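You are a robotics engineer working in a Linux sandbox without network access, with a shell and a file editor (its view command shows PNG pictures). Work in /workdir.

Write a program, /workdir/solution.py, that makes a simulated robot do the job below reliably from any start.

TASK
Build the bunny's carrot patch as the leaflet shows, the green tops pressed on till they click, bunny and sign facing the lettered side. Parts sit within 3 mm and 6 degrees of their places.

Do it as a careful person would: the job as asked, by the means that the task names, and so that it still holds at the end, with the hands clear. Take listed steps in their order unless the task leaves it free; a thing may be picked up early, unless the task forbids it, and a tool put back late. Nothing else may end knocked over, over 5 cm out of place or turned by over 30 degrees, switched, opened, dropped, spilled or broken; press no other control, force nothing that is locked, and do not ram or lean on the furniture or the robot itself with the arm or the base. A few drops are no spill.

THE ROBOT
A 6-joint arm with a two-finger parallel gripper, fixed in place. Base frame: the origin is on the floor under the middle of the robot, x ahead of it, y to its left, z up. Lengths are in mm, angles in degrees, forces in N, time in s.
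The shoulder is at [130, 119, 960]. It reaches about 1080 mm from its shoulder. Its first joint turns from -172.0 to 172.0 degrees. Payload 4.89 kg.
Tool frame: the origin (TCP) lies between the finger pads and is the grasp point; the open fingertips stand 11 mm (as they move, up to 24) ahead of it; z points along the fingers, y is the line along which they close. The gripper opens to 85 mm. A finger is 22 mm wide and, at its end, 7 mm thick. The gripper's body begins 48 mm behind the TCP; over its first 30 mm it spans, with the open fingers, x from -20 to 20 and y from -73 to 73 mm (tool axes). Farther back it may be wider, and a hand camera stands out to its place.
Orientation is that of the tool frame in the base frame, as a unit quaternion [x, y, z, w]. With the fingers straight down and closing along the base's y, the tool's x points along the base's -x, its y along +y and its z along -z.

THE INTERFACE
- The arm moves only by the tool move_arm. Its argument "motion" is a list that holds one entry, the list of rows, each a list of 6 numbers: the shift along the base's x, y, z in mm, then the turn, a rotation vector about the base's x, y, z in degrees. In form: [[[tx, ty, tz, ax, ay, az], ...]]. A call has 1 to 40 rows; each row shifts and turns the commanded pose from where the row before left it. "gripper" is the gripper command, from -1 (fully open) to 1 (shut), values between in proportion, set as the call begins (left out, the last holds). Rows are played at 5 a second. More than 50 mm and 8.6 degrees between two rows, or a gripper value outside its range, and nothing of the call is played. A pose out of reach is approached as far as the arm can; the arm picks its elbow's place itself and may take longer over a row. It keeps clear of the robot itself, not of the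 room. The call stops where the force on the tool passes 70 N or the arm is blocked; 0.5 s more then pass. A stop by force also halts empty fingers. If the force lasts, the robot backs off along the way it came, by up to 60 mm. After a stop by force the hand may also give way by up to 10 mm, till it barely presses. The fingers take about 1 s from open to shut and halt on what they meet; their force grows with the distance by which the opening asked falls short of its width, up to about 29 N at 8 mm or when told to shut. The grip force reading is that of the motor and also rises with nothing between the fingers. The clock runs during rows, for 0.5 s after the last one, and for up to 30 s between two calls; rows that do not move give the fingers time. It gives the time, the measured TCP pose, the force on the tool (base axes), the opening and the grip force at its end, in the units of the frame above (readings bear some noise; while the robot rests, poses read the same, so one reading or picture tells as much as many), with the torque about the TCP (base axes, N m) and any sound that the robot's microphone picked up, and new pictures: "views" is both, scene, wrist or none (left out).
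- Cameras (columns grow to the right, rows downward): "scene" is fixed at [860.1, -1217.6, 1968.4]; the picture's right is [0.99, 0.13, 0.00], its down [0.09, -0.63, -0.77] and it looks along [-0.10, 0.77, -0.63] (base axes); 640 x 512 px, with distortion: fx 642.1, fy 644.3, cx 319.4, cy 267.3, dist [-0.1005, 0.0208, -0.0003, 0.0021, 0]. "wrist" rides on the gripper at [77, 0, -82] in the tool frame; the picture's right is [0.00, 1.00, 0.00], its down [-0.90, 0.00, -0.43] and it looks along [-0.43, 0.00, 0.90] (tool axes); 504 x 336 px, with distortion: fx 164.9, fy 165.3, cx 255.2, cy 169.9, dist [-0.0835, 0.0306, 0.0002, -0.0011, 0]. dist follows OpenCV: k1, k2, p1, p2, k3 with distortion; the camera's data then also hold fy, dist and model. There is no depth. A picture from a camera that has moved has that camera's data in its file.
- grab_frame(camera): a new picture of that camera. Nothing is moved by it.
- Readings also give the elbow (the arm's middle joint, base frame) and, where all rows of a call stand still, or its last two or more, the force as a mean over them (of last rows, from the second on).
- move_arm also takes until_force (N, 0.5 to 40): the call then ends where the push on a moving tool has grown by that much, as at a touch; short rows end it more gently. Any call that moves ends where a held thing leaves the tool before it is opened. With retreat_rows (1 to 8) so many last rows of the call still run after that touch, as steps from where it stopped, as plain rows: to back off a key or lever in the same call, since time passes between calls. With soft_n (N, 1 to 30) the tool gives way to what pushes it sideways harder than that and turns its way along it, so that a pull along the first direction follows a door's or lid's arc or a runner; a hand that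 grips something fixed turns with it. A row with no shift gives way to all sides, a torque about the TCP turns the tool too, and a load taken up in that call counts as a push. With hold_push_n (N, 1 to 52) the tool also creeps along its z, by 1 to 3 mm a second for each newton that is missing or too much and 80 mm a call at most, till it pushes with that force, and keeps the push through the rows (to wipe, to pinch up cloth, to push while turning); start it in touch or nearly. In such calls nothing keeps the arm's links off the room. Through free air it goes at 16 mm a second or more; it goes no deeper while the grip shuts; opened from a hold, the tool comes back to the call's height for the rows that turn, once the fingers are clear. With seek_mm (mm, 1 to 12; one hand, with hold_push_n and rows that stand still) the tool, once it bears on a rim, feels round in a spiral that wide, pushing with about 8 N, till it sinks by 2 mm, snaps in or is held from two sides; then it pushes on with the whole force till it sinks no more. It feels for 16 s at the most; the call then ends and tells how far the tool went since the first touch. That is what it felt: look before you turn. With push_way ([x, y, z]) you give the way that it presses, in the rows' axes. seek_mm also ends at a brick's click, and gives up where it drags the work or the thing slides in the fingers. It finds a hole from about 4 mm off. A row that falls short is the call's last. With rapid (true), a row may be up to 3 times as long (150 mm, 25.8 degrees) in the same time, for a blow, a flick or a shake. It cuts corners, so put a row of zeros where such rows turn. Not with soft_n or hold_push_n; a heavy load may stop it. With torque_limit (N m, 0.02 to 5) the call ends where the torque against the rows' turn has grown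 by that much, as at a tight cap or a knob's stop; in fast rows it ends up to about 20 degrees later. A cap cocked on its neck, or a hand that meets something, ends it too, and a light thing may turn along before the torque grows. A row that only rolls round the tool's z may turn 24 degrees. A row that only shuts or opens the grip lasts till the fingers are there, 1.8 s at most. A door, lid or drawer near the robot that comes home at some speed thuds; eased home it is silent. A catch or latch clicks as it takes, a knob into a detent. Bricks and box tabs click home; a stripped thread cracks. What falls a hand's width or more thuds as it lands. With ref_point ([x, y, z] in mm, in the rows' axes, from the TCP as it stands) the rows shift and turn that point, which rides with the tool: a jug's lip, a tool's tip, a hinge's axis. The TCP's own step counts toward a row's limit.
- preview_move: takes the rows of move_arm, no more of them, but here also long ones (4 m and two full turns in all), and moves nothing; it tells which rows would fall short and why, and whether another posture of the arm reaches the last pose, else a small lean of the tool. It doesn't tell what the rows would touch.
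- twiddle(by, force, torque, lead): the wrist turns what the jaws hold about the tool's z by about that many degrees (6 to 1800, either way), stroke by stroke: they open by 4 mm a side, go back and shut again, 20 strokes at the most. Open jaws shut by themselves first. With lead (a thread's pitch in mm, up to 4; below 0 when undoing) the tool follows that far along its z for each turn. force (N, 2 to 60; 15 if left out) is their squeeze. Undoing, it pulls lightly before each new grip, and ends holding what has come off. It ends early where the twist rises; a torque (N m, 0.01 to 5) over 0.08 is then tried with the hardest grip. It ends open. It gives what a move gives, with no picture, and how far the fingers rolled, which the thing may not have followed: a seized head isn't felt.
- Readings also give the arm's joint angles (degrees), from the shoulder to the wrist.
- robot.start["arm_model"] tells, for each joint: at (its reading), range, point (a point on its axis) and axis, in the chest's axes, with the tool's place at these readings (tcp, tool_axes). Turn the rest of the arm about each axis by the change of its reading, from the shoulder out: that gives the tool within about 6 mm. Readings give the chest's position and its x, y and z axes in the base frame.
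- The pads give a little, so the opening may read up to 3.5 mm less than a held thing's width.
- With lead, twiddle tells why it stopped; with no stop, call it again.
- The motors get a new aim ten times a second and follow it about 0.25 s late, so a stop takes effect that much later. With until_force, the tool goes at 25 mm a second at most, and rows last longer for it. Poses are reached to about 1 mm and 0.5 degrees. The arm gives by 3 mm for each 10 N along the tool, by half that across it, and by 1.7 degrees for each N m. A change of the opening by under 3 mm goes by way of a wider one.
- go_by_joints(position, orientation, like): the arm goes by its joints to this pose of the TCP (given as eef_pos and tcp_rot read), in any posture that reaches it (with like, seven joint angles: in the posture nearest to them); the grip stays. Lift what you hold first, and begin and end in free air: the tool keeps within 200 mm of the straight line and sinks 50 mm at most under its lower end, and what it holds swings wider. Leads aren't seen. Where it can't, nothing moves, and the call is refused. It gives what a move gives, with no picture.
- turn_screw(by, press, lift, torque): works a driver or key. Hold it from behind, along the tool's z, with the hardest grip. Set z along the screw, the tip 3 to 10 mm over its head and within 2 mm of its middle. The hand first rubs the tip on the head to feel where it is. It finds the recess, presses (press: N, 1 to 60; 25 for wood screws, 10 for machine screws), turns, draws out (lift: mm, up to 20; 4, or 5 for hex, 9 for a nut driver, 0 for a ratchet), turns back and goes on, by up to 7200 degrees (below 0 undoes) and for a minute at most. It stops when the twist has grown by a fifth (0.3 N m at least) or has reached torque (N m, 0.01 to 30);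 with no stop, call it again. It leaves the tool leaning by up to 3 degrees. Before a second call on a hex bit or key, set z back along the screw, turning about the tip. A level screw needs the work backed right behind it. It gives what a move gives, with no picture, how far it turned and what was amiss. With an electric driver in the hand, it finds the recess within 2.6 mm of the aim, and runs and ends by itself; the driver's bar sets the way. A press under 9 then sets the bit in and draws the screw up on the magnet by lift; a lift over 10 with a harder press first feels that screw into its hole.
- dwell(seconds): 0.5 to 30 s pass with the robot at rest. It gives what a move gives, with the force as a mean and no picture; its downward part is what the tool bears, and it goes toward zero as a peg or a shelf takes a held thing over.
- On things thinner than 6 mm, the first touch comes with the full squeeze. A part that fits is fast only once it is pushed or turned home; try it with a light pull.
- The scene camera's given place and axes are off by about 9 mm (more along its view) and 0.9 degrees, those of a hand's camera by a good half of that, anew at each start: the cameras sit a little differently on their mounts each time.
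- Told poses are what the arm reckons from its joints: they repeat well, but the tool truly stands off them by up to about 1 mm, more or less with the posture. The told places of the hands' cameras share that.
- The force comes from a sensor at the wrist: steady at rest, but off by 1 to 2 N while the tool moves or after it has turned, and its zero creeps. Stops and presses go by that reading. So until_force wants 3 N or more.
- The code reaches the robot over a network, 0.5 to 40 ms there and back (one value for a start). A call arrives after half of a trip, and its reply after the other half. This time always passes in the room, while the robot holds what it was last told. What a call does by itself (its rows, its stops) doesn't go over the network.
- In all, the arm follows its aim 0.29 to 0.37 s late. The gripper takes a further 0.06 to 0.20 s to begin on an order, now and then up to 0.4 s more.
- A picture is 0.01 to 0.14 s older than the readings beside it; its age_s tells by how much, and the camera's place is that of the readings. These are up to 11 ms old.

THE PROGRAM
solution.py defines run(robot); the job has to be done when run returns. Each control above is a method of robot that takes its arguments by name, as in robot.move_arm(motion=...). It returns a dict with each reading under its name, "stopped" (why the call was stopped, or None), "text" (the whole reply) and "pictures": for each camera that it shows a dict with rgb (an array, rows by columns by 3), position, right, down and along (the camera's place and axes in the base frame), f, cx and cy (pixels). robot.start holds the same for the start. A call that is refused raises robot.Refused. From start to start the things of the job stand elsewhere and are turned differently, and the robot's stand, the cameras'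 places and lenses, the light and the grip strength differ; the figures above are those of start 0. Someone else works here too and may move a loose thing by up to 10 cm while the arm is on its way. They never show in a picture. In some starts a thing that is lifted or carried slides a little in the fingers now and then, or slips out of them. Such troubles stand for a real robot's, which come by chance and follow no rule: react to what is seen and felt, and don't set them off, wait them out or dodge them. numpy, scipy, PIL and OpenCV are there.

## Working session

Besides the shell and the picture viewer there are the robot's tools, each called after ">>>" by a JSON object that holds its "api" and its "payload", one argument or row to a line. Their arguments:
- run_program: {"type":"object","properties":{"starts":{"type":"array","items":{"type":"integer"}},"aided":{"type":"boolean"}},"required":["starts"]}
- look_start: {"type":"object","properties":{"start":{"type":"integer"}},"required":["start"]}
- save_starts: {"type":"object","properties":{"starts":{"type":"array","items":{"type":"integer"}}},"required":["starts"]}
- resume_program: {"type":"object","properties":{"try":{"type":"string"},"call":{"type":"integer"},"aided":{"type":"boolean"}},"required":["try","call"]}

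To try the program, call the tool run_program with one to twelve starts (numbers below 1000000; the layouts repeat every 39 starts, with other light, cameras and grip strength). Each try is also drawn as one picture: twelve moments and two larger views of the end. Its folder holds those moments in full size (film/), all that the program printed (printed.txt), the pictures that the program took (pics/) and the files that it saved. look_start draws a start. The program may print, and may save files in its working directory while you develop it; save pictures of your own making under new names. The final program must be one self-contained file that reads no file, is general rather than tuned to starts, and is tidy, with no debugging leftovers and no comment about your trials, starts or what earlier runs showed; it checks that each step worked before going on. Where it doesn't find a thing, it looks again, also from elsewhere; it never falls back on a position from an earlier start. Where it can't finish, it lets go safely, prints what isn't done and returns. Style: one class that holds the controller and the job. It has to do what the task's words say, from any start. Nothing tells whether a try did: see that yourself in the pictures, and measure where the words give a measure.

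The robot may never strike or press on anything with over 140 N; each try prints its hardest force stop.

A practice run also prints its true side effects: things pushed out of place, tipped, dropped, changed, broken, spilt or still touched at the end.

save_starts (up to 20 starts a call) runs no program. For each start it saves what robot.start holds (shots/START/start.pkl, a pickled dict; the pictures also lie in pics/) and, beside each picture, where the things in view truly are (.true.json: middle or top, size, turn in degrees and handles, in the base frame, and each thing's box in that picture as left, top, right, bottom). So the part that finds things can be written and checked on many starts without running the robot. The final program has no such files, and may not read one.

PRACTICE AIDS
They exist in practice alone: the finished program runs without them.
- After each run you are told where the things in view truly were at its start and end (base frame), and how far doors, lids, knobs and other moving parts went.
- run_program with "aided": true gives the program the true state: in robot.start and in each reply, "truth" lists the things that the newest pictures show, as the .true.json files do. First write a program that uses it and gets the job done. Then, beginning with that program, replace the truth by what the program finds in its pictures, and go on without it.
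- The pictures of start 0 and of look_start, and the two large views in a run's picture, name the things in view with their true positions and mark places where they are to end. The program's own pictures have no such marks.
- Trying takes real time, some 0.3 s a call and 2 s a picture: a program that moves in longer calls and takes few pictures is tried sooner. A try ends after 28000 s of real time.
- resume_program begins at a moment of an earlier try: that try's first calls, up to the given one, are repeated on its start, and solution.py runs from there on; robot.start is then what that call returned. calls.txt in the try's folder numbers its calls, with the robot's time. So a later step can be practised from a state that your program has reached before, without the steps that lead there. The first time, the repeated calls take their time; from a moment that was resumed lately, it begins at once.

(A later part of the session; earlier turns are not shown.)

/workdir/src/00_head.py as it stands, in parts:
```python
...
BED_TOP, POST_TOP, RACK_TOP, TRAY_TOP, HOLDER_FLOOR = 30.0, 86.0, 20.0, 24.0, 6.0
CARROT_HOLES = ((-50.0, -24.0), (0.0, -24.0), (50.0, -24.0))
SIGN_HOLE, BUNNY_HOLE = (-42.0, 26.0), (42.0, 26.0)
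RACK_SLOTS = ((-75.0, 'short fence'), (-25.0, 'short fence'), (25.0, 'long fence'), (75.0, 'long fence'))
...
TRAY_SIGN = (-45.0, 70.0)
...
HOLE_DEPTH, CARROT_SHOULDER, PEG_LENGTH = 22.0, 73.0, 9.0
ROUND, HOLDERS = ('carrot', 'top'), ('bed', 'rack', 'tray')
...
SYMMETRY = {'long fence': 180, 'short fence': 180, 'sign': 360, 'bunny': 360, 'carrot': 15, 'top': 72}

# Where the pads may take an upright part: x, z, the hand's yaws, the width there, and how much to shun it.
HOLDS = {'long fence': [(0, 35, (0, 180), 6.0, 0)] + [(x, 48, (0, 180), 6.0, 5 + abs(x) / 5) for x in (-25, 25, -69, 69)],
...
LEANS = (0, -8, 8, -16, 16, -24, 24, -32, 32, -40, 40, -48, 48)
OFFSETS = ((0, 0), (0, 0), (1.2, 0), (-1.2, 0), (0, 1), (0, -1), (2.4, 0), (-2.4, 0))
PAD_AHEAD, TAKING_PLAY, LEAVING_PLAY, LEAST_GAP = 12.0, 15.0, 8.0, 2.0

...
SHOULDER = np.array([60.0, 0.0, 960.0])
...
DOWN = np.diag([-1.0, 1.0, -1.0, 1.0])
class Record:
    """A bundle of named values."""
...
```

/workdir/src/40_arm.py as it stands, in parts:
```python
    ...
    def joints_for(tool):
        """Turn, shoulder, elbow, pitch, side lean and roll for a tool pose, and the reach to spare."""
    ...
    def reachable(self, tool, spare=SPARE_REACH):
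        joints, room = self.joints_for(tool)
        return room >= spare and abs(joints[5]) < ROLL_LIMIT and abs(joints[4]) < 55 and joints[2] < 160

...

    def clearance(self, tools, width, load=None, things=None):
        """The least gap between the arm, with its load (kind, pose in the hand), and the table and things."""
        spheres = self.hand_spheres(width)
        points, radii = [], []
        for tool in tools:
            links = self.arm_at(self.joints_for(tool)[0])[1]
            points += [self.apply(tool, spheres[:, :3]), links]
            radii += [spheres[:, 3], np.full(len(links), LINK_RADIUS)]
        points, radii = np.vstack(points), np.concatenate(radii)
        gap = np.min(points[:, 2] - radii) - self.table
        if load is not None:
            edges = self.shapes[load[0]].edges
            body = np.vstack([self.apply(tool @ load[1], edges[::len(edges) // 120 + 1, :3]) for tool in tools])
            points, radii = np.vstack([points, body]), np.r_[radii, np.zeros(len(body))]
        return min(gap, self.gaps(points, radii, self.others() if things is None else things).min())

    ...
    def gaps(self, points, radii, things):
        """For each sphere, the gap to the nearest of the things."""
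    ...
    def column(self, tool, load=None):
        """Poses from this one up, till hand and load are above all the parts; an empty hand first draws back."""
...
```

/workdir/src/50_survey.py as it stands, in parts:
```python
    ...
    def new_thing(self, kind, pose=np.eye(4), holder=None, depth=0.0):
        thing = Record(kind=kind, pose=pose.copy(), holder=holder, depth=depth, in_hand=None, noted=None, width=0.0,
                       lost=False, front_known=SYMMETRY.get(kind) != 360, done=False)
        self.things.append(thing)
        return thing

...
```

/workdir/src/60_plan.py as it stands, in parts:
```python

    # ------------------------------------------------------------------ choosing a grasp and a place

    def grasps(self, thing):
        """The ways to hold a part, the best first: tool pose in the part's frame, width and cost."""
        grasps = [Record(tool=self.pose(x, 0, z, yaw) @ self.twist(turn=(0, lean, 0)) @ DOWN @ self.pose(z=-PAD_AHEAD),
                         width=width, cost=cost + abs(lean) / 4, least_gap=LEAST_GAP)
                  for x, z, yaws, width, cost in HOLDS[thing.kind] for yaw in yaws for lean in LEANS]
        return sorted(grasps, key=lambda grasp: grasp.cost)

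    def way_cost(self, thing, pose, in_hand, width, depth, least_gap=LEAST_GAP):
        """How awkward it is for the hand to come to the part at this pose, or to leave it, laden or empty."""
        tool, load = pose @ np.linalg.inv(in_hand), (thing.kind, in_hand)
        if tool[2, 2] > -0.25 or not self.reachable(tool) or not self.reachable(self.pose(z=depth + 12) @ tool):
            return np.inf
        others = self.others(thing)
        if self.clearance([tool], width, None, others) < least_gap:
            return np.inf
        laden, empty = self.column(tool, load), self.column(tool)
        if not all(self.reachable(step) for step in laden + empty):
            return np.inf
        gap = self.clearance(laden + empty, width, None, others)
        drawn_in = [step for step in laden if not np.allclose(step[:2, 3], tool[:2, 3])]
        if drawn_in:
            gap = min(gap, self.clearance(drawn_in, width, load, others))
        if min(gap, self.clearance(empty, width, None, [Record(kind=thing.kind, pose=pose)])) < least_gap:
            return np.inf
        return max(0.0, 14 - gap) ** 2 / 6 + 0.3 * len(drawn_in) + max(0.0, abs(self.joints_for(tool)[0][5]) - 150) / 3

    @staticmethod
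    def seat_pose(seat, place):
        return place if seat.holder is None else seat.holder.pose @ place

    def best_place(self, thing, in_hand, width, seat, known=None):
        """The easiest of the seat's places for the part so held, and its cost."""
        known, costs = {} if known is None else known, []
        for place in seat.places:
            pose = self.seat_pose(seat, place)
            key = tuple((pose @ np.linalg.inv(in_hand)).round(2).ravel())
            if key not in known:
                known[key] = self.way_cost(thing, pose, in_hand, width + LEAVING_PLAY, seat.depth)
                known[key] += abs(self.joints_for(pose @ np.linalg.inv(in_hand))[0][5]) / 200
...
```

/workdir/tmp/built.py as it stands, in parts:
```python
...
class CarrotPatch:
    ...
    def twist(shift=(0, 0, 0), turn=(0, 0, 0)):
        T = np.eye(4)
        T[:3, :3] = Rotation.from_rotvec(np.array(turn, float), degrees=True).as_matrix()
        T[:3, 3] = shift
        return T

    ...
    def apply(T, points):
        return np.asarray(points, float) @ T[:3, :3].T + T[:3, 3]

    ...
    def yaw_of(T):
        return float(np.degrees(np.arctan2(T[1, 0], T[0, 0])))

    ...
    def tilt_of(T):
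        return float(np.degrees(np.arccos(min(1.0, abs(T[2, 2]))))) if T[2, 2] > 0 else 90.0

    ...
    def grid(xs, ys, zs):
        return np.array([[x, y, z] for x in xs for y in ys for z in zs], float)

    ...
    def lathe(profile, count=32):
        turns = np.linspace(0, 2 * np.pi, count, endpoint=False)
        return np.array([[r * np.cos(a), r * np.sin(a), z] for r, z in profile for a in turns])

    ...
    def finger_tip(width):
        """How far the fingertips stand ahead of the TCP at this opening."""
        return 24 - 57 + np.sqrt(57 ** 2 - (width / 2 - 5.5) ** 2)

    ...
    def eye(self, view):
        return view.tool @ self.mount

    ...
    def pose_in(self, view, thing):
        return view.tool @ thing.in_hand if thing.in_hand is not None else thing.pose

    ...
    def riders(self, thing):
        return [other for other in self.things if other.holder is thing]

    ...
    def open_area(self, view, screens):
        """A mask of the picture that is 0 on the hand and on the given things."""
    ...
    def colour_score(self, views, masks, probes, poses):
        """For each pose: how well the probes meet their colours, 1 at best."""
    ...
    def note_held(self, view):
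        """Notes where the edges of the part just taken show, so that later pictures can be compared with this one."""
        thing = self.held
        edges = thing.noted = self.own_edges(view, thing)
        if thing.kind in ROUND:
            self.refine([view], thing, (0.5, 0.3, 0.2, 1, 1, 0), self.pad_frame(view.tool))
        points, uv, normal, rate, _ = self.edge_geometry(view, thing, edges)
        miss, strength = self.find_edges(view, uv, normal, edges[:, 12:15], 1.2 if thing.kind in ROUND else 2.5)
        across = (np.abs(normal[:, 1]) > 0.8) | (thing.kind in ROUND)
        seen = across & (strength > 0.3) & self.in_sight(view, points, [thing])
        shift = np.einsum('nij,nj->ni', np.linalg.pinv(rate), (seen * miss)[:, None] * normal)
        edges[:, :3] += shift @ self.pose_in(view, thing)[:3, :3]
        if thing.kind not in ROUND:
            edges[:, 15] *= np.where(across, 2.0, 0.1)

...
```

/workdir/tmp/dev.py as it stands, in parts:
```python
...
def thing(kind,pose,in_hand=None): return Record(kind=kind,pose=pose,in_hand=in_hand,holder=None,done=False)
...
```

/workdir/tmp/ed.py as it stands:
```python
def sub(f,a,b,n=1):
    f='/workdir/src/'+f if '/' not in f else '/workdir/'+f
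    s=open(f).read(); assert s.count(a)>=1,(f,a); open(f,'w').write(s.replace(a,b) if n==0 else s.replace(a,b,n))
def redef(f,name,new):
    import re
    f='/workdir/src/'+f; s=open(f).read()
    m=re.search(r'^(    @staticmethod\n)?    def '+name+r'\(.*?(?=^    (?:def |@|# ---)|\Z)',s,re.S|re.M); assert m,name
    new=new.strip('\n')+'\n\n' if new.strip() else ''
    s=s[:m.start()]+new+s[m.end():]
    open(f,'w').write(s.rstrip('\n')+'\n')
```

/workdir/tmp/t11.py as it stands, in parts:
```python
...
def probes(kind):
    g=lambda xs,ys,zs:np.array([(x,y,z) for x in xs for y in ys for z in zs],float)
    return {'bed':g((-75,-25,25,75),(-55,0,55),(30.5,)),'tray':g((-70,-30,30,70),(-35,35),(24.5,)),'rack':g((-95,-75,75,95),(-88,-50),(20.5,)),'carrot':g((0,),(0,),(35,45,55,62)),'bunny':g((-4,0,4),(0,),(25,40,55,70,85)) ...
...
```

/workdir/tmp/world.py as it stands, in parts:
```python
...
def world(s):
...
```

```bash
cd /workdir/tmp
cp -r ../src /workdir/tmp/src_014 && python3 - <<'E'
from ed import *
s=open('../src/00_head.py').read()
a=s.index('# Where the pads may take'); b=s.index('OFFSETS =')
s=s[:a]+'''# Where the pads may take a part from its top: x, z, the hand's yaws, the width there, and how much to shun it.
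HOLDS = {'long fence': [(0, z, (0, 180), 6.0, cost) for z, cost in ((30, 0), (38, 5), (46, 14))] +
                       [(x, 46, (0, 180), 6.0, 30) for x in (-69, 69)],
         'short fence': [(0, z, (0, 180), 6.0, cost) for z, cost in ((30, 0), (38, 5), (46, 14))],
         'sign': [(0, z, (0, 180), 8.0, cost) for z, cost in ((95, 0), (114, 6))],
         'bunny': [(0, 88, (0, 180), 14.4, 0), (0, 85, (90, 270), 33.6, 6), (0, 116, (0, 180), 13.0, 14)],
         'carrot': [(0, z, range(0, 360, 15), 26.4, cost) for z, cost in ((46, 0), (56, 3))],
         'top': [(0, 21, range(18, 360, 36), 21.0, 0)]}
LEANS = (0, -8, 8, -16, 16, -24, 24, -32, 32, -40, 40, -48, 48, -56, 56, -64, 64)

# Where they may take a part that lies on its side: x, z, the width there, and how far they dip below its middle.
SIDE_HOLDS = {'long fence': [(x, 26.1, 52.2, 2.1) for x in (-9.8, 9.8, -29.5, 29.5, -49.2, 49.2)],
              'short fence': [(x, 26.1, 52.2, 2.1) for x in (0, -18.2, 18.2)],
              'sign': [(0, 112, 58.0, 3.2)], 'bunny': [(0, 50, 45.0, 6.0), (0, 84, 33.6, 6.0)],
              'carrot': [(0, 60, 26.4, 12.0)], 'top': [(0, 34, 21.0, 7.5)]}
SIDE_LEANS = (0, 20, 38, 46, 54, 62)
'''+s[b:]
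s=s.replace("OFFSETS = ((0, 0), (0, 0), (1.2, 0), (-1.2, 0), (0, 1), (0, -1), (2.4, 0), (-2.4, 0))","OFFSETS = ((0, 0), (0, 0), (1.2, 0), (-1.2, 0), (0, 1), (0, -1))")
s=s.replace("PAD_AHEAD, TAKING_PLAY, LEAVING_PLAY, LEAST_GAP = 12.0, 15.0, 8.0, 2.0","PAD_AHEAD, TAKING_PLAY, LEAVING_PLAY, LEAST_GAP, MOST_COST = 12.0, 15.0, 8.0, 2.0, 70.0")
open('../src/00_head.py','w').write(s)
open('../src/60_plan.py','w').write('''
    # ------------------------------------------------------------------ choosing a grasp and a place

    def grasps(self, thing, pose):
        """The ways to hold a part at this pose, the best first. A firm one has the pads on flat faces."""
        grasps = [Record(tool=self.pose(x, 0, z, yaw) @ self.twist(turn=(0, lean, 0)) @ DOWN @ self.pose(z=-PAD_AHEAD),
                         width=width, cost=cost + abs(lean) / 4, firm=width < 15, least_gap=LEAST_GAP)
                  for x, z, yaws, width, cost in HOLDS[thing.kind] for yaw in yaws for lean in LEANS]
        up = pose[2, :3] * (thing.kind in ROUND, 1, 0)
        if np.linalg.norm(up) > 0.5:
            up /= np.linalg.norm(up)
            across = np.array([0, 0, 1.0]) if 'fence' in thing.kind else np.cross(up, (0, 0, 1))
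            for (x, z, width, dip), lean, side in itertools.product(SIDE_HOLDS[thing.kind], SIDE_LEANS, (1, -1)):
                frame, slope = self.pose(x, 0, z), np.tan(np.radians(max(lean, 1)))
                frame[:3, :3] = np.c_[np.cross(side * across, up), side * across, up]
                corner = (min(dip / slope, 22) - dip * slope) / 2, 0, -dip
                tool = frame @ self.twist(corner, (0, lean, 0)) @ DOWN @ self.pose(11, 0, -self.finger_tip(width))
                grasps.append(Record(tool=tool, width=width, cost=abs(x) / 5 + abs(lean - 46) / 10, firm=False,
                                     least_gap=-0.5))
        return sorted(grasps, key=lambda grasp: grasp.cost)

    def way_cost(self, thing, pose, in_hand, grasp, play, depth=0.0):
        """How awkward it is for the hand to come to the part at this pose, or to leave it, laden or empty."""
        tool, load, width = pose @ np.linalg.inv(in_hand), (thing.kind, in_hand), grasp.width + play
        if tool[2, 2] > -0.25 or not self.reachable(tool) or not self.reachable(self.pose(z=depth + 12) @ tool):
            return np.inf
        others = self.others(thing)
        if any(self.clearance([tool], opening, None, others) < grasp.least_gap for opening in (width, grasp.width)):
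            return np.inf
        laden, empty = self.column(tool, load), self.column(tool)
        if not all(self.reachable(step) for step in laden + empty):
            return np.inf
        gap = self.clearance(laden + empty, width, None, others)
        drawn_in = [step for step in laden if not np.allclose(step[:2, 3], tool[:2, 3])]
        if drawn_in:
            gap = min(gap, self.clearance(drawn_in, width, load, others))
        if min(gap, self.clearance(empty, width, None, [Record(kind=thing.kind, pose=pose)], False)) < grasp.least_gap:
            return np.inf
        roll = abs(self.joints_for(tool)[0][5])
        return max(0.0, 12 + grasp.least_gap - gap) ** 2 / 6 + 0.3 * len(drawn_in) + roll / 200 + max(0, roll - 150) / 3

    def take_cost(self, thing, pose, grasp):
        failed = sum(np.allclose(grasp.tool, tool, atol=0.5) for tool in thing.failed_grasps)
        return grasp.cost + 6 * failed + self.way_cost(thing, pose, np.linalg.inv(grasp.tool), grasp, TAKING_PLAY,
                                                       thing.depth)

    @staticmethod
    def seat_pose(seat, place):
        return place.pose if seat.holder is None else seat.holder.pose @ place.pose

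    def place_cost(self, thing, in_hand, grasp, seat, place):
        pose = self.pose(z=place.short) @ self.seat_pose(seat, place)
        return place.short / 2 + self.way_cost(thing, pose, in_hand, grasp, LEAVING_PLAY, seat.depth - place.short)

    def best_place(self, thing, in_hand, grasp, seat, known=None):
        """The easiest of the seat's places for the part so held, and its cost."""
        known, costs = {} if known is None else known, []
        for place in seat.places:
            key = place.short, *(self.seat_pose(seat, place) @ np.linalg.inv(in_hand)).round(2).ravel()
            if key not in known:
                known[key] = self.place_cost(thing, in_hand, grasp, seat, place)
            costs.append(known[key])
        return seat.places[int(np.argmin(costs))], min(costs)

    def plan(self, thing, seat):
        """The best grasp with which the part can be both taken and set on the seat, and its cost."""
        best, best_cost, known = None, MOST_COST, {}
        for grasp in self.grasps(thing, thing.pose):
            if grasp.cost >= best_cost:
                break
            cost = self.take_cost(thing, thing.pose, grasp)
            if cost < best_cost:
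                cost += self.best_place(thing, np.linalg.inv(grasp.tool), grasp, seat, known)[1]
            if cost < best_cost:
                best, best_cost = grasp, cost
        return best, best_cost

    @staticmethod
    def new_seat(holder, poses, depth=0.0, shorts=(0,)):
        """Where a part is to stand: its poses in the holder's frame, and how deep it goes in there.

        Where the hand can't follow it all the way, the part is let go so much short and slides home.
        """
        return Record(holder=holder, depth=depth, places=[Record(pose=pose, short=short) for pose in poses
                                                          for short in shorts])

    def turns(self, pose, step):
        return [pose @ self.pose(yaw=yaw) for yaw in range(0, 360, step)]

    def steps(self):
        """The leaflet's steps in their order: the kind of part, and its seat."""
        def in_bed(kind, x, y, yaw=0, shorts=(0,)):
            rim, depth = (POST_TOP, POST_TOP - BED_TOP) if 'fence' in kind else (BED_TOP, HOLE_DEPTH)
            poses = self.turns(self.pose(x, y, rim - depth, yaw), SYMMETRY[kind])
            return kind, self.new_seat(self.bed, poses, depth, shorts)

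        yield in_bed('long fence', 0, 66)
        yield in_bed('short fence', -100, 0, 90)
        yield in_bed('short fence', 100, 0, 90)
        yield in_bed('sign', *SIGN_HOLE)
        yield in_bed('bunny', *BUNNY_HOLE)
        for hole in CARROT_HOLES:
            yield in_bed('carrot', *hole)
        for carrot in [thing for thing in self.riders(self.bed) if thing.kind == 'carrot']:
            pose = self.pose(z=CARROT_SHOULDER, yaw=self.yaw_of(self.bed.pose) - self.yaw_of(carrot.pose))
            yield 'top', self.new_seat(carrot, self.turns(pose, 18), PEG_LENGTH)
        yield in_bed('long fence', 0, -66, shorts=range(0, 41, 5))

    def free_spots(self, thing, count):
        """Places on the bare table, well within reach, with the most room round them."""
        spots = self.grid(range(150, 900, 25), range(-850, 851, 25), (self.table,))
        radius = np.linalg.norm(spots[:, :2] - SHOULDER[:2], axis=1)
        spots = spots[(radius > 380) & (radius < 820)]
        poses = np.array([self.pose(*spot) for spot in spots])
        masks = [self.open_area(view, self.others(thing)) for view in self.overview]
        ring = self.lathe(((25, 0), (45 + 0.7 * self.shapes[thing.kind].high[0], 0)), 8)
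        bare = np.min([self.colour_score(self.overview, masks, [('table', 1.0, points)], poses)
                       for points in ring.reshape(2, 8, 3).transpose(1, 0, 2)], 0)
        room = self.gaps(spots + (0, 0, 10), 0, self.others(thing))
        way = np.linalg.norm(spots - self.bed.pose[:3, 3], axis=1) + np.linalg.norm(spots - thing.pose[:3, 3], axis=1)
        merit = np.where((bare > 0.55 * bare.max()) & (room > 40), np.minimum(room, 110) - 0.1 * way, -np.inf)
        chosen = []
        while len(chosen) < count and np.isfinite(merit.max()):
            chosen.append(poses[np.argmax(merit)])
            merit[np.linalg.norm(spots - chosen[-1][:3, 3], axis=1) < 100] = -np.inf
        return chosen

    def has_room(self, thing, pose, holder=None):
        points = self.apply(pose, self.shapes[thing.kind].edges[::4, :3])
        return self.gaps(points, 0, self.others(thing, holder)).min() > 10

    def rests(self, thing):
        """Seats where a part can be set down to be taken in a better way, the most helpful first."""
        def seats(holder, poses, depth=0.0):
            frame = np.eye(4) if holder is None else holder.pose
            poses = [pose for pose in poses if self.has_room(thing, frame @ pose, holder)]
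            return [self.new_seat(holder, poses, depth)] if poses else []

        def easy_to_take(pose):
            steep = [grasp for grasp in self.grasps(thing, pose) if not grasp.firm and grasp.cost < 3]
            return any(self.take_cost(thing, pose, grasp) < 28 and (pose @ grasp.tool)[2, 2] > -0.75 for grasp in steep)

        spots, lying = self.free_spots(thing, 4), self.stances(thing.kind)[1:]
        if thing.kind == 'sign':
            yield from seats(self.tray, self.turns(self.pose(*TRAY_SIGN, HOLDER_FLOOR), 180), TRAY_TOP - HOLDER_FLOOR)
        for spot in spots * (thing.kind != 'sign' or thing.in_hand is not None):
            yield from seats(None, self.turns(spot, 30))
        if 'fence' in thing.kind:
            half = self.shapes[thing.kind].high[0]
            ends = [self.twist((-26.1 * side, 0, half), (0, 90 * side, 0)) for side in (1, -1)]
            slots = [turned for y, _ in RACK_SLOTS for x in (-25, 25)
                     for turned in self.turns(self.pose(x, y, HOLDER_FLOOR), 180)]
            yield from seats(self.rack, [slot @ end for slot in slots for end in ends], RACK_TOP - HOLDER_FLOOR)
        if thing.kind in ROUND:
            roll = self.yaw_of(self.pose_in(Record(tool=self.command), thing).T[[2, 0, 1]].T[[2, 0, 1]])
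            lying = [stance @ self.pose(yaw=0 * roll) for stance in lying]
        for spot in spots:
            poses = [turned @ stance for turned in self.turns(spot, 30) for stance in lying]
            yield from seats(None, [pose for pose in poses if easy_to_take(pose)])

    def stances(self, kind):
        """How a part rests on a flat ground at the origin: upright, then on its sides."""
        shape, stances = self.shapes[kind], [np.eye(4)]
        pitch = {'carrot': 85.1, 'top': 85.0}.get(kind, 90.0)
        for yaw in {'carrot': range(0, 360, 15), 'top': range(18, 360, 72)}.get(kind, (0, 180)):
            pose = self.twist(turn=(pitch, 0, 0)) @ self.pose(z=-shape.high[2] / 2, yaw=yaw)
            stances.append(self.pose(z=-self.apply(pose, shape.edges[:, :3])[:, 2].min()) @ pose)
        return stances
''')
sub('60_plan.py','''        if thing.kind in ROUND:
            roll = self.yaw_of(self.pose_in(Record(tool=self.command), thing).T[[2, 0, 1]].T[[2, 0, 1]])
            lying = [stance @ self.pose(yaw=0 * roll) for stance in lying]
''','''        up = (thing.pose if thing.in_hand is None else self.command @ thing.in_hand)[2, :3]
        lying = max(self.stances(thing.kind)[1:], key=lambda stance: stance[2, :3] @ up)
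''')
sub('60_plan.py',"spots, lying = self.free_spots(thing, 4), self.stances(thing.kind)[1:]","spots = self.free_spots(thing, 4)")
sub('60_plan.py',"""            poses = [turned @ stance for turned in self.turns(spot, 30) for stance in lying]
            yield from seats(None, [pose for pose in poses if easy_to_take(pose)])""","""            yield from seats(None, [pose @ lying for pose in self.turns(spot, 30) if easy_to_take(pose @ lying)])""")
sub('40_arm.py','def clearance(self, tools, width, load=None, things=None):','def clearance(self, tools, width, load=None, things=None, table=True):')
sub('40_arm.py','gap = np.min(points[:, 2] - radii) - self.table','gap = np.min(points[:, 2] - radii) - self.table if table else np.inf')
sub('40_arm.py',"abs(joints[4]) < 55 and joints[2] < 160","abs(joints[4]) < 65 and joints[3] > -55 and joints[2] < 160")
sub('50_survey.py',"in_hand=None, noted=None, width=0.0,\n                       lost=False,","in_hand=None, noted=None, grasp=None,\n                       failed_grasps=[], lost=False,")
E
sed -i 's/, None, \[Record(kind=thing.kind, pose=pose)\], False))/, None, [Record(kind=thing.kind, pose=pose)]))/' ../src/60_plan.py
python3 - <<'E'
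from ed import *
sub('40_arm.py',', table=True):','):'); sub('40_arm.py',' if table else np.inf','')
E
cat > t27.py <<'E'
from world import *
import time
def spots_patch(j):
    def cs(views,masks,probes,poses):
        p=poses[:,None,:3,3]+probes[0][2][None]
        x0=j.bed.pose[0,3]-150
        return np.where(np.all((p[...,0]>min(x0,400))&(p[...,0]<1000)&(p[...,1]>-850)&(p[...,1]<600),1),1.,.05)
    j.colour_score=cs; j.overview=[]
def desc(g): return '' if g is None else f"w{g.width:.0f} z{(g.tool@np.array([0,0,12,1]))[2]:.0f} x{(g.tool@np.array([0,0,12,1]))[0]:.0f} l{np.degrees(np.arccos(-g.tool[2,2])):.0f}"
def chain(j,t,seat):
    out=[]
    for _ in range(5):
        for target in itertools.chain([seat],j.rests(t)):
            g,c=j.plan(t,target)
            if g is not None: break
        else: return out+['FAIL']
        p=j.best_place(t,np.linalg.inv(g.tool),g,target)[0]
        t.pose,t.holder,t.depth=j.seat_pose(target,p),target.holder,target.depth
        out.append(f"{getattr(target.holder,'kind','table')[:4]}{j.tilt_of(t.pose):.0f}({c:.0f} {desc(g)}{' s%d'%p.short if p.short else ''})")
        if target is seat: return out
    return out+['LOOP']
if __name__=='__main__':
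  for s in map(int,sys.argv[1:]):
    j=world(s); spots_patch(j); line=[]; t0=time.time()
    for kind,seat in j.steps():
        parts=[t for t in j.things if t.kind==kind and not t.done]
        if not parts: continue
        t=min(parts,key=lambda p:j.plan(p,seat)[1] if len(parts)>1 else 0)
        r=chain(j,t,seat); t.done=True
        if len(r)>1 or 'FAIL' in r[0] or int(r[0].split('(')[1].split()[0])>20: line.append(kind[:2]+':'+'>'.join(r))
    print(s,f'{time.time()-t0:.0f}s',*line,flush=True)
E
(python3 t27.py 10 0 1 2 3 4 > o1.txt 2>&1 & python3 t27.py 13 21 23 25 33 36 38 > o2.txt 2>&1; wait); cat o1.txt o2.txt
```

```text
10 32s bu:FAIL ca:FAIL lo:bed0(31 w6 z38 x0 l0 s40)
0 43s lo:bed0(31 w6 z38 x0 l0 s40)
1 46s lo:bed0(31 w6 z38 x0 l0 s40)
2 36s lo:bed0(31 w6 z38 x0 l0 s40)
3 46s ca:FAIL lo:bed0(31 w6 z38 x0 l0 s40)
4 41s lo:bed0(31 w6 z38 x0 l0 s40)
13 31s bu:FAIL ca:bed0(34 w26 z56 x0 l24) lo:bed0(31 w6 z38 x0 l0 s40)
21 29s ca:bed0(25 w26 z46 x0 l40) ca:FAIL lo:bed0(31 w6 z38 x0 l0 s40)
23 44s bu:bed0(32 w13 z116 x0 l32) lo:bed0(31 w6 z38 x0 l0 s40)
25 37s bu:FAIL lo:bed0(31 w6 z38 x0 l0 s40)
33 30s ca:FAIL lo:bed0(31 w6 z38 x0 l0 s40)
36 28s ca:bed0(35 w26 z56 x0 l40) ca:FAIL lo:bed0(31 w6 z38 x0 l0 s40)
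38 44s bu:tabl0(10 w14 z88 x0 l40)>bed0(1 w14 z88 x0 l0) ca:FAIL lo:bed0(34 w6 z46 x-69 l0)
```

```bash
cd /workdir; ls -la src tmp | head -120; wc -l src/*.py
```

```text
src:
total 116
drwxr-xr-x 2 agent agent  4096 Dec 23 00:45 .
drwxr-xr-x 9 agent agent  4096 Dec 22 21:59 ..
-rw-r--r-- 1 agent agent  4082 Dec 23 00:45 00_head.py
-rw-r--r-- 1 agent agent   797 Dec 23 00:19 05_init.py
-rw-r--r-- 1 agent agent  5771 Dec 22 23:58 10_geom.py
-rw-r--r-- 1 agent agent  8963 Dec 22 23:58 20_shapes.py
-rw-r--r-- 1 agent agent 13409 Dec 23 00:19 30_fit.py
-rw-r--r-- 1 agent agent  6484 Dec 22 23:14 35_search.py
-rw-r--r-- 1 agent agent 11968 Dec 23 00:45 40_arm.py
-rw-r--r-- 1 agent agent 10345 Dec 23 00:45 50_survey.py
-rw-r--r-- 1 agent agent 10141 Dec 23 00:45 60_plan.py
-rw-r--r-- 1 agent agent  8308 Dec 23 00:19 70_track.py
-rw-r--r-- 1 agent agent  6983 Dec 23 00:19 80_job.py

tmp:
total 21488
drwxr-xr-x 4 agent agent    4096 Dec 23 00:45 .
drwxr-xr-x 9 agent agent    4096 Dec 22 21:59 ..
-rw-r--r-- 1 agent agent 3368833 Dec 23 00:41 a.png
-rw-r--r-- 1 agent agent 1458002 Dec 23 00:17 b.png
-rw-r--r-- 1 agent agent    2097 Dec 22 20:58 base.py
-rw-r--r-- 1 agent agent   87251 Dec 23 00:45 built.py
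-rw-r--r-- 1 agent agent     176 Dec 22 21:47 cal6.npy
-rw-r--r-- 1 agent agent    2763 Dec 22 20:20 cam.py
-rw-r--r-- 1 agent agent    2871 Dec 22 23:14 dev.py
-rw-r--r-- 1 agent agent     526 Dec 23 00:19 ed.py
-rw-r--r-- 1 agent agent    1171 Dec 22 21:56 lay.py
-rw-r--r-- 1 agent agent     969 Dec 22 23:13 lg.py
-rw-r--r-- 1 agent agent     225 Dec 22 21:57 m.py
-rw-r--r-- 1 agent agent 5496929 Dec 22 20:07 m0.png
-rw-r--r-- 1 agent agent 5661738 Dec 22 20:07 m1.png
-rw-r--r-- 1 agent agent 5704563 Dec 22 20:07 m2.png
-rwxr-xr-x 1 agent agent     335 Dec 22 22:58 mk.sh
-rw-r--r-- 1 agent agent     330 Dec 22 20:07 mont.py
-rw-r--r-- 1 agent agent     256 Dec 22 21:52 mount18.npy
-rw-r--r-- 1 agent agent     256 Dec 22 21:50 mount2.npy
-rw-r--r-- 1 agent agent     256 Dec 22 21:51 mount5.npy
-rw-r--r-- 1 agent agent     235 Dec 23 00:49 o1.txt
-rw-r--r-- 1 agent agent     457 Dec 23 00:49 o2.txt
-rw-r--r-- 1 agent agent     569 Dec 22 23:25 ov.py
-rw-r--r-- 1 agent agent     503 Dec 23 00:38 ov2.py
-rw-r--r-- 1 agent agent     472 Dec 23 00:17 ov3.py
drwxr-xr-x 2 agent agent    4096 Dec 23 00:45 src_014
-rw-r--r-- 1 agent agent     814 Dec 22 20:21 t1.py
-rw-r--r-- 1 agent agent     886 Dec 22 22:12 t10.py
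-rw-r--r-- 1 agent agent    1736 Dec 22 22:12 t11.py
-rw-r--r-- 1 agent agent     977 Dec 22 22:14 t12.py
-rw-r--r-- 1 agent agent    1012 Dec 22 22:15 t13.py
-rw-r--r-- 1 agent agent     822 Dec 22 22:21 t14.py
-rw-r--r-- 1 agent agent    1489 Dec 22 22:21 t15.py
-rw-r--r-- 1 agent agent     437 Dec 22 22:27 t16.py
-rw-r--r-- 1 agent agent     774 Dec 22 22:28 t17.py
-rw-r--r-- 1 agent agent    1057 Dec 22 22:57 t18.py
-rw-r--r-- 1 agent agent     886 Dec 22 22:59 t19.py
-rw-r--r-- 1 agent agent    1041 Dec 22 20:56 t2.py
-rw-r--r-- 1 agent agent     603 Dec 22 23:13 t20.py
-rw-r--r-- 1 agent agent     895 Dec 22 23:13 t21.py
-rw-r--r-- 1 agent agent     285 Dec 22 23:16 t22.py
-rw-r--r-- 1 agent agent     377 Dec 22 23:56 t23.py
-rw-r--r-- 1 agent agent    1482 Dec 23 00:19 t24.py
-rw-r--r-- 1 agent agent    1680 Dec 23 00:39 t25.py
-rw-r--r-- 1 agent agent     313 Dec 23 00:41 t26.py
-rw-r--r-- 1 agent agent    1595 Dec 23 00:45 t27.py
-rw-r--r-- 1 agent agent     670 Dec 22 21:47 t3.py
-rw-r--r-- 1 agent agent    1059 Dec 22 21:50 t4.py
-rw-r--r-- 1 agent agent     691 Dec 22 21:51 t5.py
-rw-r--r-- 1 agent agent    3115 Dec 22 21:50 t6.py
-rw-r--r-- 1 agent agent     983 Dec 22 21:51 t7.py
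-rw-r--r-- 1 agent agent    5372 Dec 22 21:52 t8.py
-rw-r--r-- 1 agent agent     333 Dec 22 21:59 t9.py
drwxr-xr-x 2 agent agent    4096 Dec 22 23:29 tails
-rw-r--r-- 1 agent agent     385 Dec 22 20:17 truth.py
-rw-r--r-- 1 agent agent    1425 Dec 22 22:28 world.py
   85 src/00_head.py
   18 src/05_init.py
  126 src/10_geom.py
  124 src/20_shapes.py
  236 src/30_fit.py
  105 src/35_search.py
  223 src/40_arm.py
  180 src/50_survey.py
  166 src/60_plan.py
  156 src/70_track.py
  152 src/80_job.py
 1571 total
```

```bash
cd /workdir; cat src/00_head.py src/1*.py
```

```text
"""Builds the bunny's carrot patch in the order of the leaflet.

Lengths are in mm and angles in degrees. Each part has its origin in the middle of its foot, z up,
x along its width and its front towards -y. Poses are 4 x 4 matrices.
"""
import itertools

import cv2
import numpy as np
from scipy.optimize import least_squares
from scipy.spatial import ConvexHull
from scipy.spatial.transform import Rotation

TABLE = 740.0
BED_TOP, POST_TOP, RACK_TOP, TRAY_TOP, HOLDER_FLOOR = 30.0, 86.0, 20.0, 24.0, 6.0
CARROT_HOLES = ((-50.0, -24.0), (0.0, -24.0), (50.0, -24.0))
SIGN_HOLE, BUNNY_HOLE = (-42.0, 26.0), (42.0, 26.0)
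RACK_SLOTS = ((-75.0, 'short fence'), (-25.0, 'short fence'), (25.0, 'long fence'), (75.0, 'long fence'))
TRAY_PEGS = ((-62.0, -70.0), (0.0, -70.0), (62.0, -70.0))
TRAY_SIGN = (-45.0, 70.0)
LEAFLET_FACE = np.array([[1, 0, 0, 0], [0, 0.892, 0.452, -96.5], [0, -0.452, 0.892, 0], [0, 0, 0, 1]])
HOLE_DEPTH, CARROT_SHOULDER, PEG_LENGTH = 22.0, 73.0, 9.0
ROUND, HOLDERS = ('carrot', 'top'), ('bed', 'rack', 'tray')
LIGHT, DARK, PLAIN = (1, 1, 1), (-1, -1, -1), (0, 0, 0)

# The least turn about its upright after which a part looks the same.
SYMMETRY = {'long fence': 180, 'short fence': 180, 'sign': 360, 'bunny': 360, 'carrot': 15, 'top': 72}

# Where the pads may take a part from its top: x, z, the hand's yaws, the width there, and how much to shun it.
HOLDS = {'long fence': [(0, z, (0, 180), 6.0, cost) for z, cost in ((30, 0), (38, 5), (46, 14))] +
                       [(x, 46, (0, 180), 6.0, 30) for x in (-69, 69)],
         'short fence': [(0, z, (0, 180), 6.0, cost) for z, cost in ((30, 0), (38, 5), (46, 14))],
         'sign': [(0, z, (0, 180), 8.0, cost) for z, cost in ((95, 0), (114, 6))],
         'bunny': [(0, 88, (0, 180), 14.4, 0), (0, 85, (90, 270), 33.6, 6), (0, 116, (0, 180), 13.0, 14)],
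         'carrot': [(0, z, range(0, 360, 15), 26.4, cost) for z, cost in ((46, 0), (56, 3))],
         'top': [(0, 21, range(18, 360, 36), 21.0, 0)]}
LEANS = (0, -8, 8, -16, 16, -24, 24, -32, 32, -40, 40, -48, 48, -56, 56, -64, 64)

# Where they may take a part that lies on its side: x, z, the width there, and how far they dip below its middle.
SIDE_HOLDS = {'long fence': [(x, 26.1, 52.2, 2.1) for x in (-9.8, 9.8, -29.5, 29.5, -49.2, 49.2)],
              'short fence': [(x, 26.1, 52.2, 2.1) for x in (0, -18.2, 18.2)],
              'sign': [(0, 112, 58.0, 3.2)], 'bunny': [(0, 50, 45.0, 6.0), (0, 84, 33.6, 6.0)],
              'carrot': [(0, 60, 26.4, 12.0)], 'top': [(0, 34, 21.0, 7.5)]}
SIDE_LEANS = (0, 20, 38, 46, 54, 62)
OFFSETS = ((0, 0), (0, 0), (1.2, 0), (-1.2, 0), (0, 1), (0, -1))
PAD_AHEAD, TAKING_PLAY, LEAVING_PLAY, LEAST_GAP, MOST_COST = 12.0, 15.0, 8.0, 2.0, 70.0

# Log of red and of blue over green, against the table's: middle and spread; then the range of log brightness.
COLOURS = {'table': (0.0, 0.0, 0.045, 0.045, -1.3, 0.6), 'walnut': (0.31, -0.05, 0.08, 0.08, -1.4, -0.35),
           'pine': (0.26, -0.15, 0.05, 0.06, -0.6, 0.6), 'beige': (0.19, -0.055, 0.045, 0.05, -1.1, 0.4),
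           'white': (0.11, 0.075, 0.05, 0.05, -0.9, 0.9), 'orange': (0.75, -0.75, 0.22, 0.35, -1.6, 0.4),
           'yellow': (0.25, -0.95, 0.12, 0.3, -1.2, 0.5), 'leaf': (-0.32, -0.62, 0.2, 0.28, -1.8, 0.0)}

SHOULDER = np.array([60.0, 0.0, 960.0])
UPPER_ARM, FOREARM, OFFSET, WRIST, HAND, LINK_RADIUS = 425.0, 392.25, 134.0, 100.0, 242.0, 52.0
SPARE_REACH, ROLL_LIMIT = 5.0, 168.0
ROW_SHIFT, ROW_TURN = 42.0, 8.0
DEAD_BAND = np.array([0.7, 0.7, 0.7, 0.32, 0.32, 0.32])
MOUNT_SPREAD = np.array([6.0, 6.0, 6.0, 0.5, 0.5, 0.5])
ABOVE_PARTS, DRAW_BACK = 160.0, 42.0
DOWN = np.diag([-1.0, 1.0, -1.0, 1.0])


class Record:
    """A bundle of named values."""

    def __init__(self, **values):
        self.__dict__.update(values)


class Trouble(Exception):
    """A step did not work."""


class Missing(Trouble):
    """A thing is not where it was."""

    def __init__(self, thing):
        super().__init__(f'the {thing.kind} is not where it was')
        self.thing = thing


class CarrotPatch:
    """The controller and the job."""

    # ------------------------------------------------------------------ poses and solids

    @staticmethod
    def pose(x=0.0, y=0.0, z=0.0, yaw=0.0):
        c, s = np.cos(np.radians(yaw)), np.sin(np.radians(yaw))
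        return np.array([[c, -s, 0, x], [s, c, 0, y], [0, 0, 1, z], [0, 0, 0, 1.0]])

    @staticmethod
    def twist(shift=(0, 0, 0), turn=(0, 0, 0)):
        T = np.eye(4)
        T[:3, :3] = Rotation.from_rotvec(np.array(turn, float), degrees=True).as_matrix()
        T[:3, 3] = shift
        return T

    @staticmethod
    def untwist(T):
        return np.r_[T[:3, 3], Rotation.from_matrix(T[:3, :3]).as_rotvec(degrees=True)]

    @staticmethod
    def apply(T, points):
        return np.asarray(points, float) @ T[:3, :3].T + T[:3, 3]

    @staticmethod
    def yaw_of(T):
        return float(np.degrees(np.arctan2(T[1, 0], T[0, 0])))

    @staticmethod
    def tilt_of(T):
        return float(np.degrees(np.arccos(min(1.0, abs(T[2, 2]))))) if T[2, 2] > 0 else 90.0

    @staticmethod
    def wrap(angle):
        return (angle + 180.0) % 360.0 - 180.0

    def box(self, x0, x1, y0, y1, z0, z1):
        return self.grid((x0, x1), (y0, y1), (z0, z1))

    @staticmethod
    def grid(xs, ys, zs):
        return np.array([[x, y, z] for x in xs for y in ys for z in zs], float)

    @staticmethod
    def slab(outline, thickness):
        return np.array([[x, y, z] for x, z in outline for y in (-thickness / 2, thickness / 2)], float)

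    @staticmethod
    def oval(x, z, rx, rz, lean=0.0, count=24):
        a, b = np.linspace(0, 2 * np.pi, count, endpoint=False), np.radians(lean)
        u, v = rx * np.cos(a), rz * np.sin(a)
        return np.c_[x + u * np.cos(b) + v * np.sin(b), z - u * np.sin(b) + v * np.cos(b)]

    @staticmethod
    def lathe(profile, count=32):
        turns = np.linspace(0, 2 * np.pi, count, endpoint=False)
        return np.array([[r * np.cos(a), r * np.sin(a), z] for r, z in profile for a in turns])

    @staticmethod
    def solid(points):
        """A convex body: its corners, bounding planes and bounding sphere."""
        hull = ConvexHull(points)
        corners = hull.points[hull.vertices]
        middle = (corners.min(0) + corners.max(0)) / 2
        outline = hull.points
        if len(corners) <= 16:
            outline = np.vstack([corners + part * (corner - corners) for corner in corners for part in (0, 0.25, 0.5)])
        return Record(hull=hull, corners=corners, outline=outline, planes=np.unique(hull.equations.round(6), axis=0),
                      middle=middle, radius=np.linalg.norm(corners - middle, axis=1).max())

    def shape(self, bodies, marks=(), step=2.5, tints=()):
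        """A union of convex bodies, with points along its edges and along flat marks on it.

        An edge row holds point, tangent, the normals of its two faces, and the colour direction in
        which the inner side differs from the outer one. A mark is (closed outline, normal, tint).
        """
        solids = [self.solid(points) for points in bodies]
        rows = []

        def along(a, b, first, second, colour, is_mark):
            length = np.linalg.norm(b - a)
            count = max(1, int(round(length / step)))
            for part in (np.arange(count) + 0.5) / count:
                rows.append(np.r_[a + part * (b - a), (b - a) / length, first, second, colour,
                                  length / count / step, is_mark])

        for body, tint in itertools.zip_longest(solids, tints, fillvalue=PLAIN):
            hull = body.hull
            for face, corners in enumerate(hull.simplices):
                for k, other in enumerate(hull.neighbors[face]):
                    first, second = hull.equations[face, :3], hull.equations[other, :3]
                    if other > face and first @ second < 0.99999:
                        along(*hull.points[np.delete(corners, k)], first, second, tint, 0)
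        edges = np.array(rows)
        first, second = edges[:, 6:9], edges[:, 9:12]
        buried = np.zeros(len(edges), bool)
        for a, b in ((first, second), (second, first)):
            probe = edges[:, :3] + 0.2 * a - 0.05 * b
            for body in solids:
                buried |= (probe @ body.planes[:, :3].T + body.planes[:, 3]).max(1) < 0
        rows = list(edges[~buried])
        for outline, normal, colour in marks:
            outline, normal = np.array(outline, float), np.array(normal, float)
            for a, b in zip(outline, np.roll(outline, -1, 0)):
                out = np.cross(b - a, normal)
                out *= np.sign(out @ (a - outline.mean(0))) / np.linalg.norm(out)
                along(a, b, normal, out, colour, 1)
        corners = np.vstack([body.corners for body in solids])
        return Record(solids=solids, edges=np.array(rows), low=corners.min(0), high=corners.max(0))

    def hidden(self, eye, points, solids):
        """Which of the points are screened from the eye by these solids (all in one frame)."""
        rays = points - eye
        lengths = np.linalg.norm(rays, axis=1)
        rays = rays / lengths[:, None]
        result = np.zeros(len(points), bool)
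        for body in solids:
            to = body.middle - eye
            near = np.flatnonzero(~result & (to @ to - np.clip(rays @ to, 0, None) ** 2 < body.radius ** 2))
            if len(near):
                rate = rays[near] @ body.planes[:, :3].T
                gap = -(body.planes[:, :3] @ eye + body.planes[:, 3] + 0.03)
                reach = gap / np.where(np.abs(rate) < 1e-9, 1e-9, rate)
                enter = np.where(rate < -1e-9, reach, 0.0).max(1)
                leave = np.minimum(np.where(rate > -1e-9, reach, 1e9).min(1), lengths[near] - 0.05)
                result[near] = enter < leave
        return result
```

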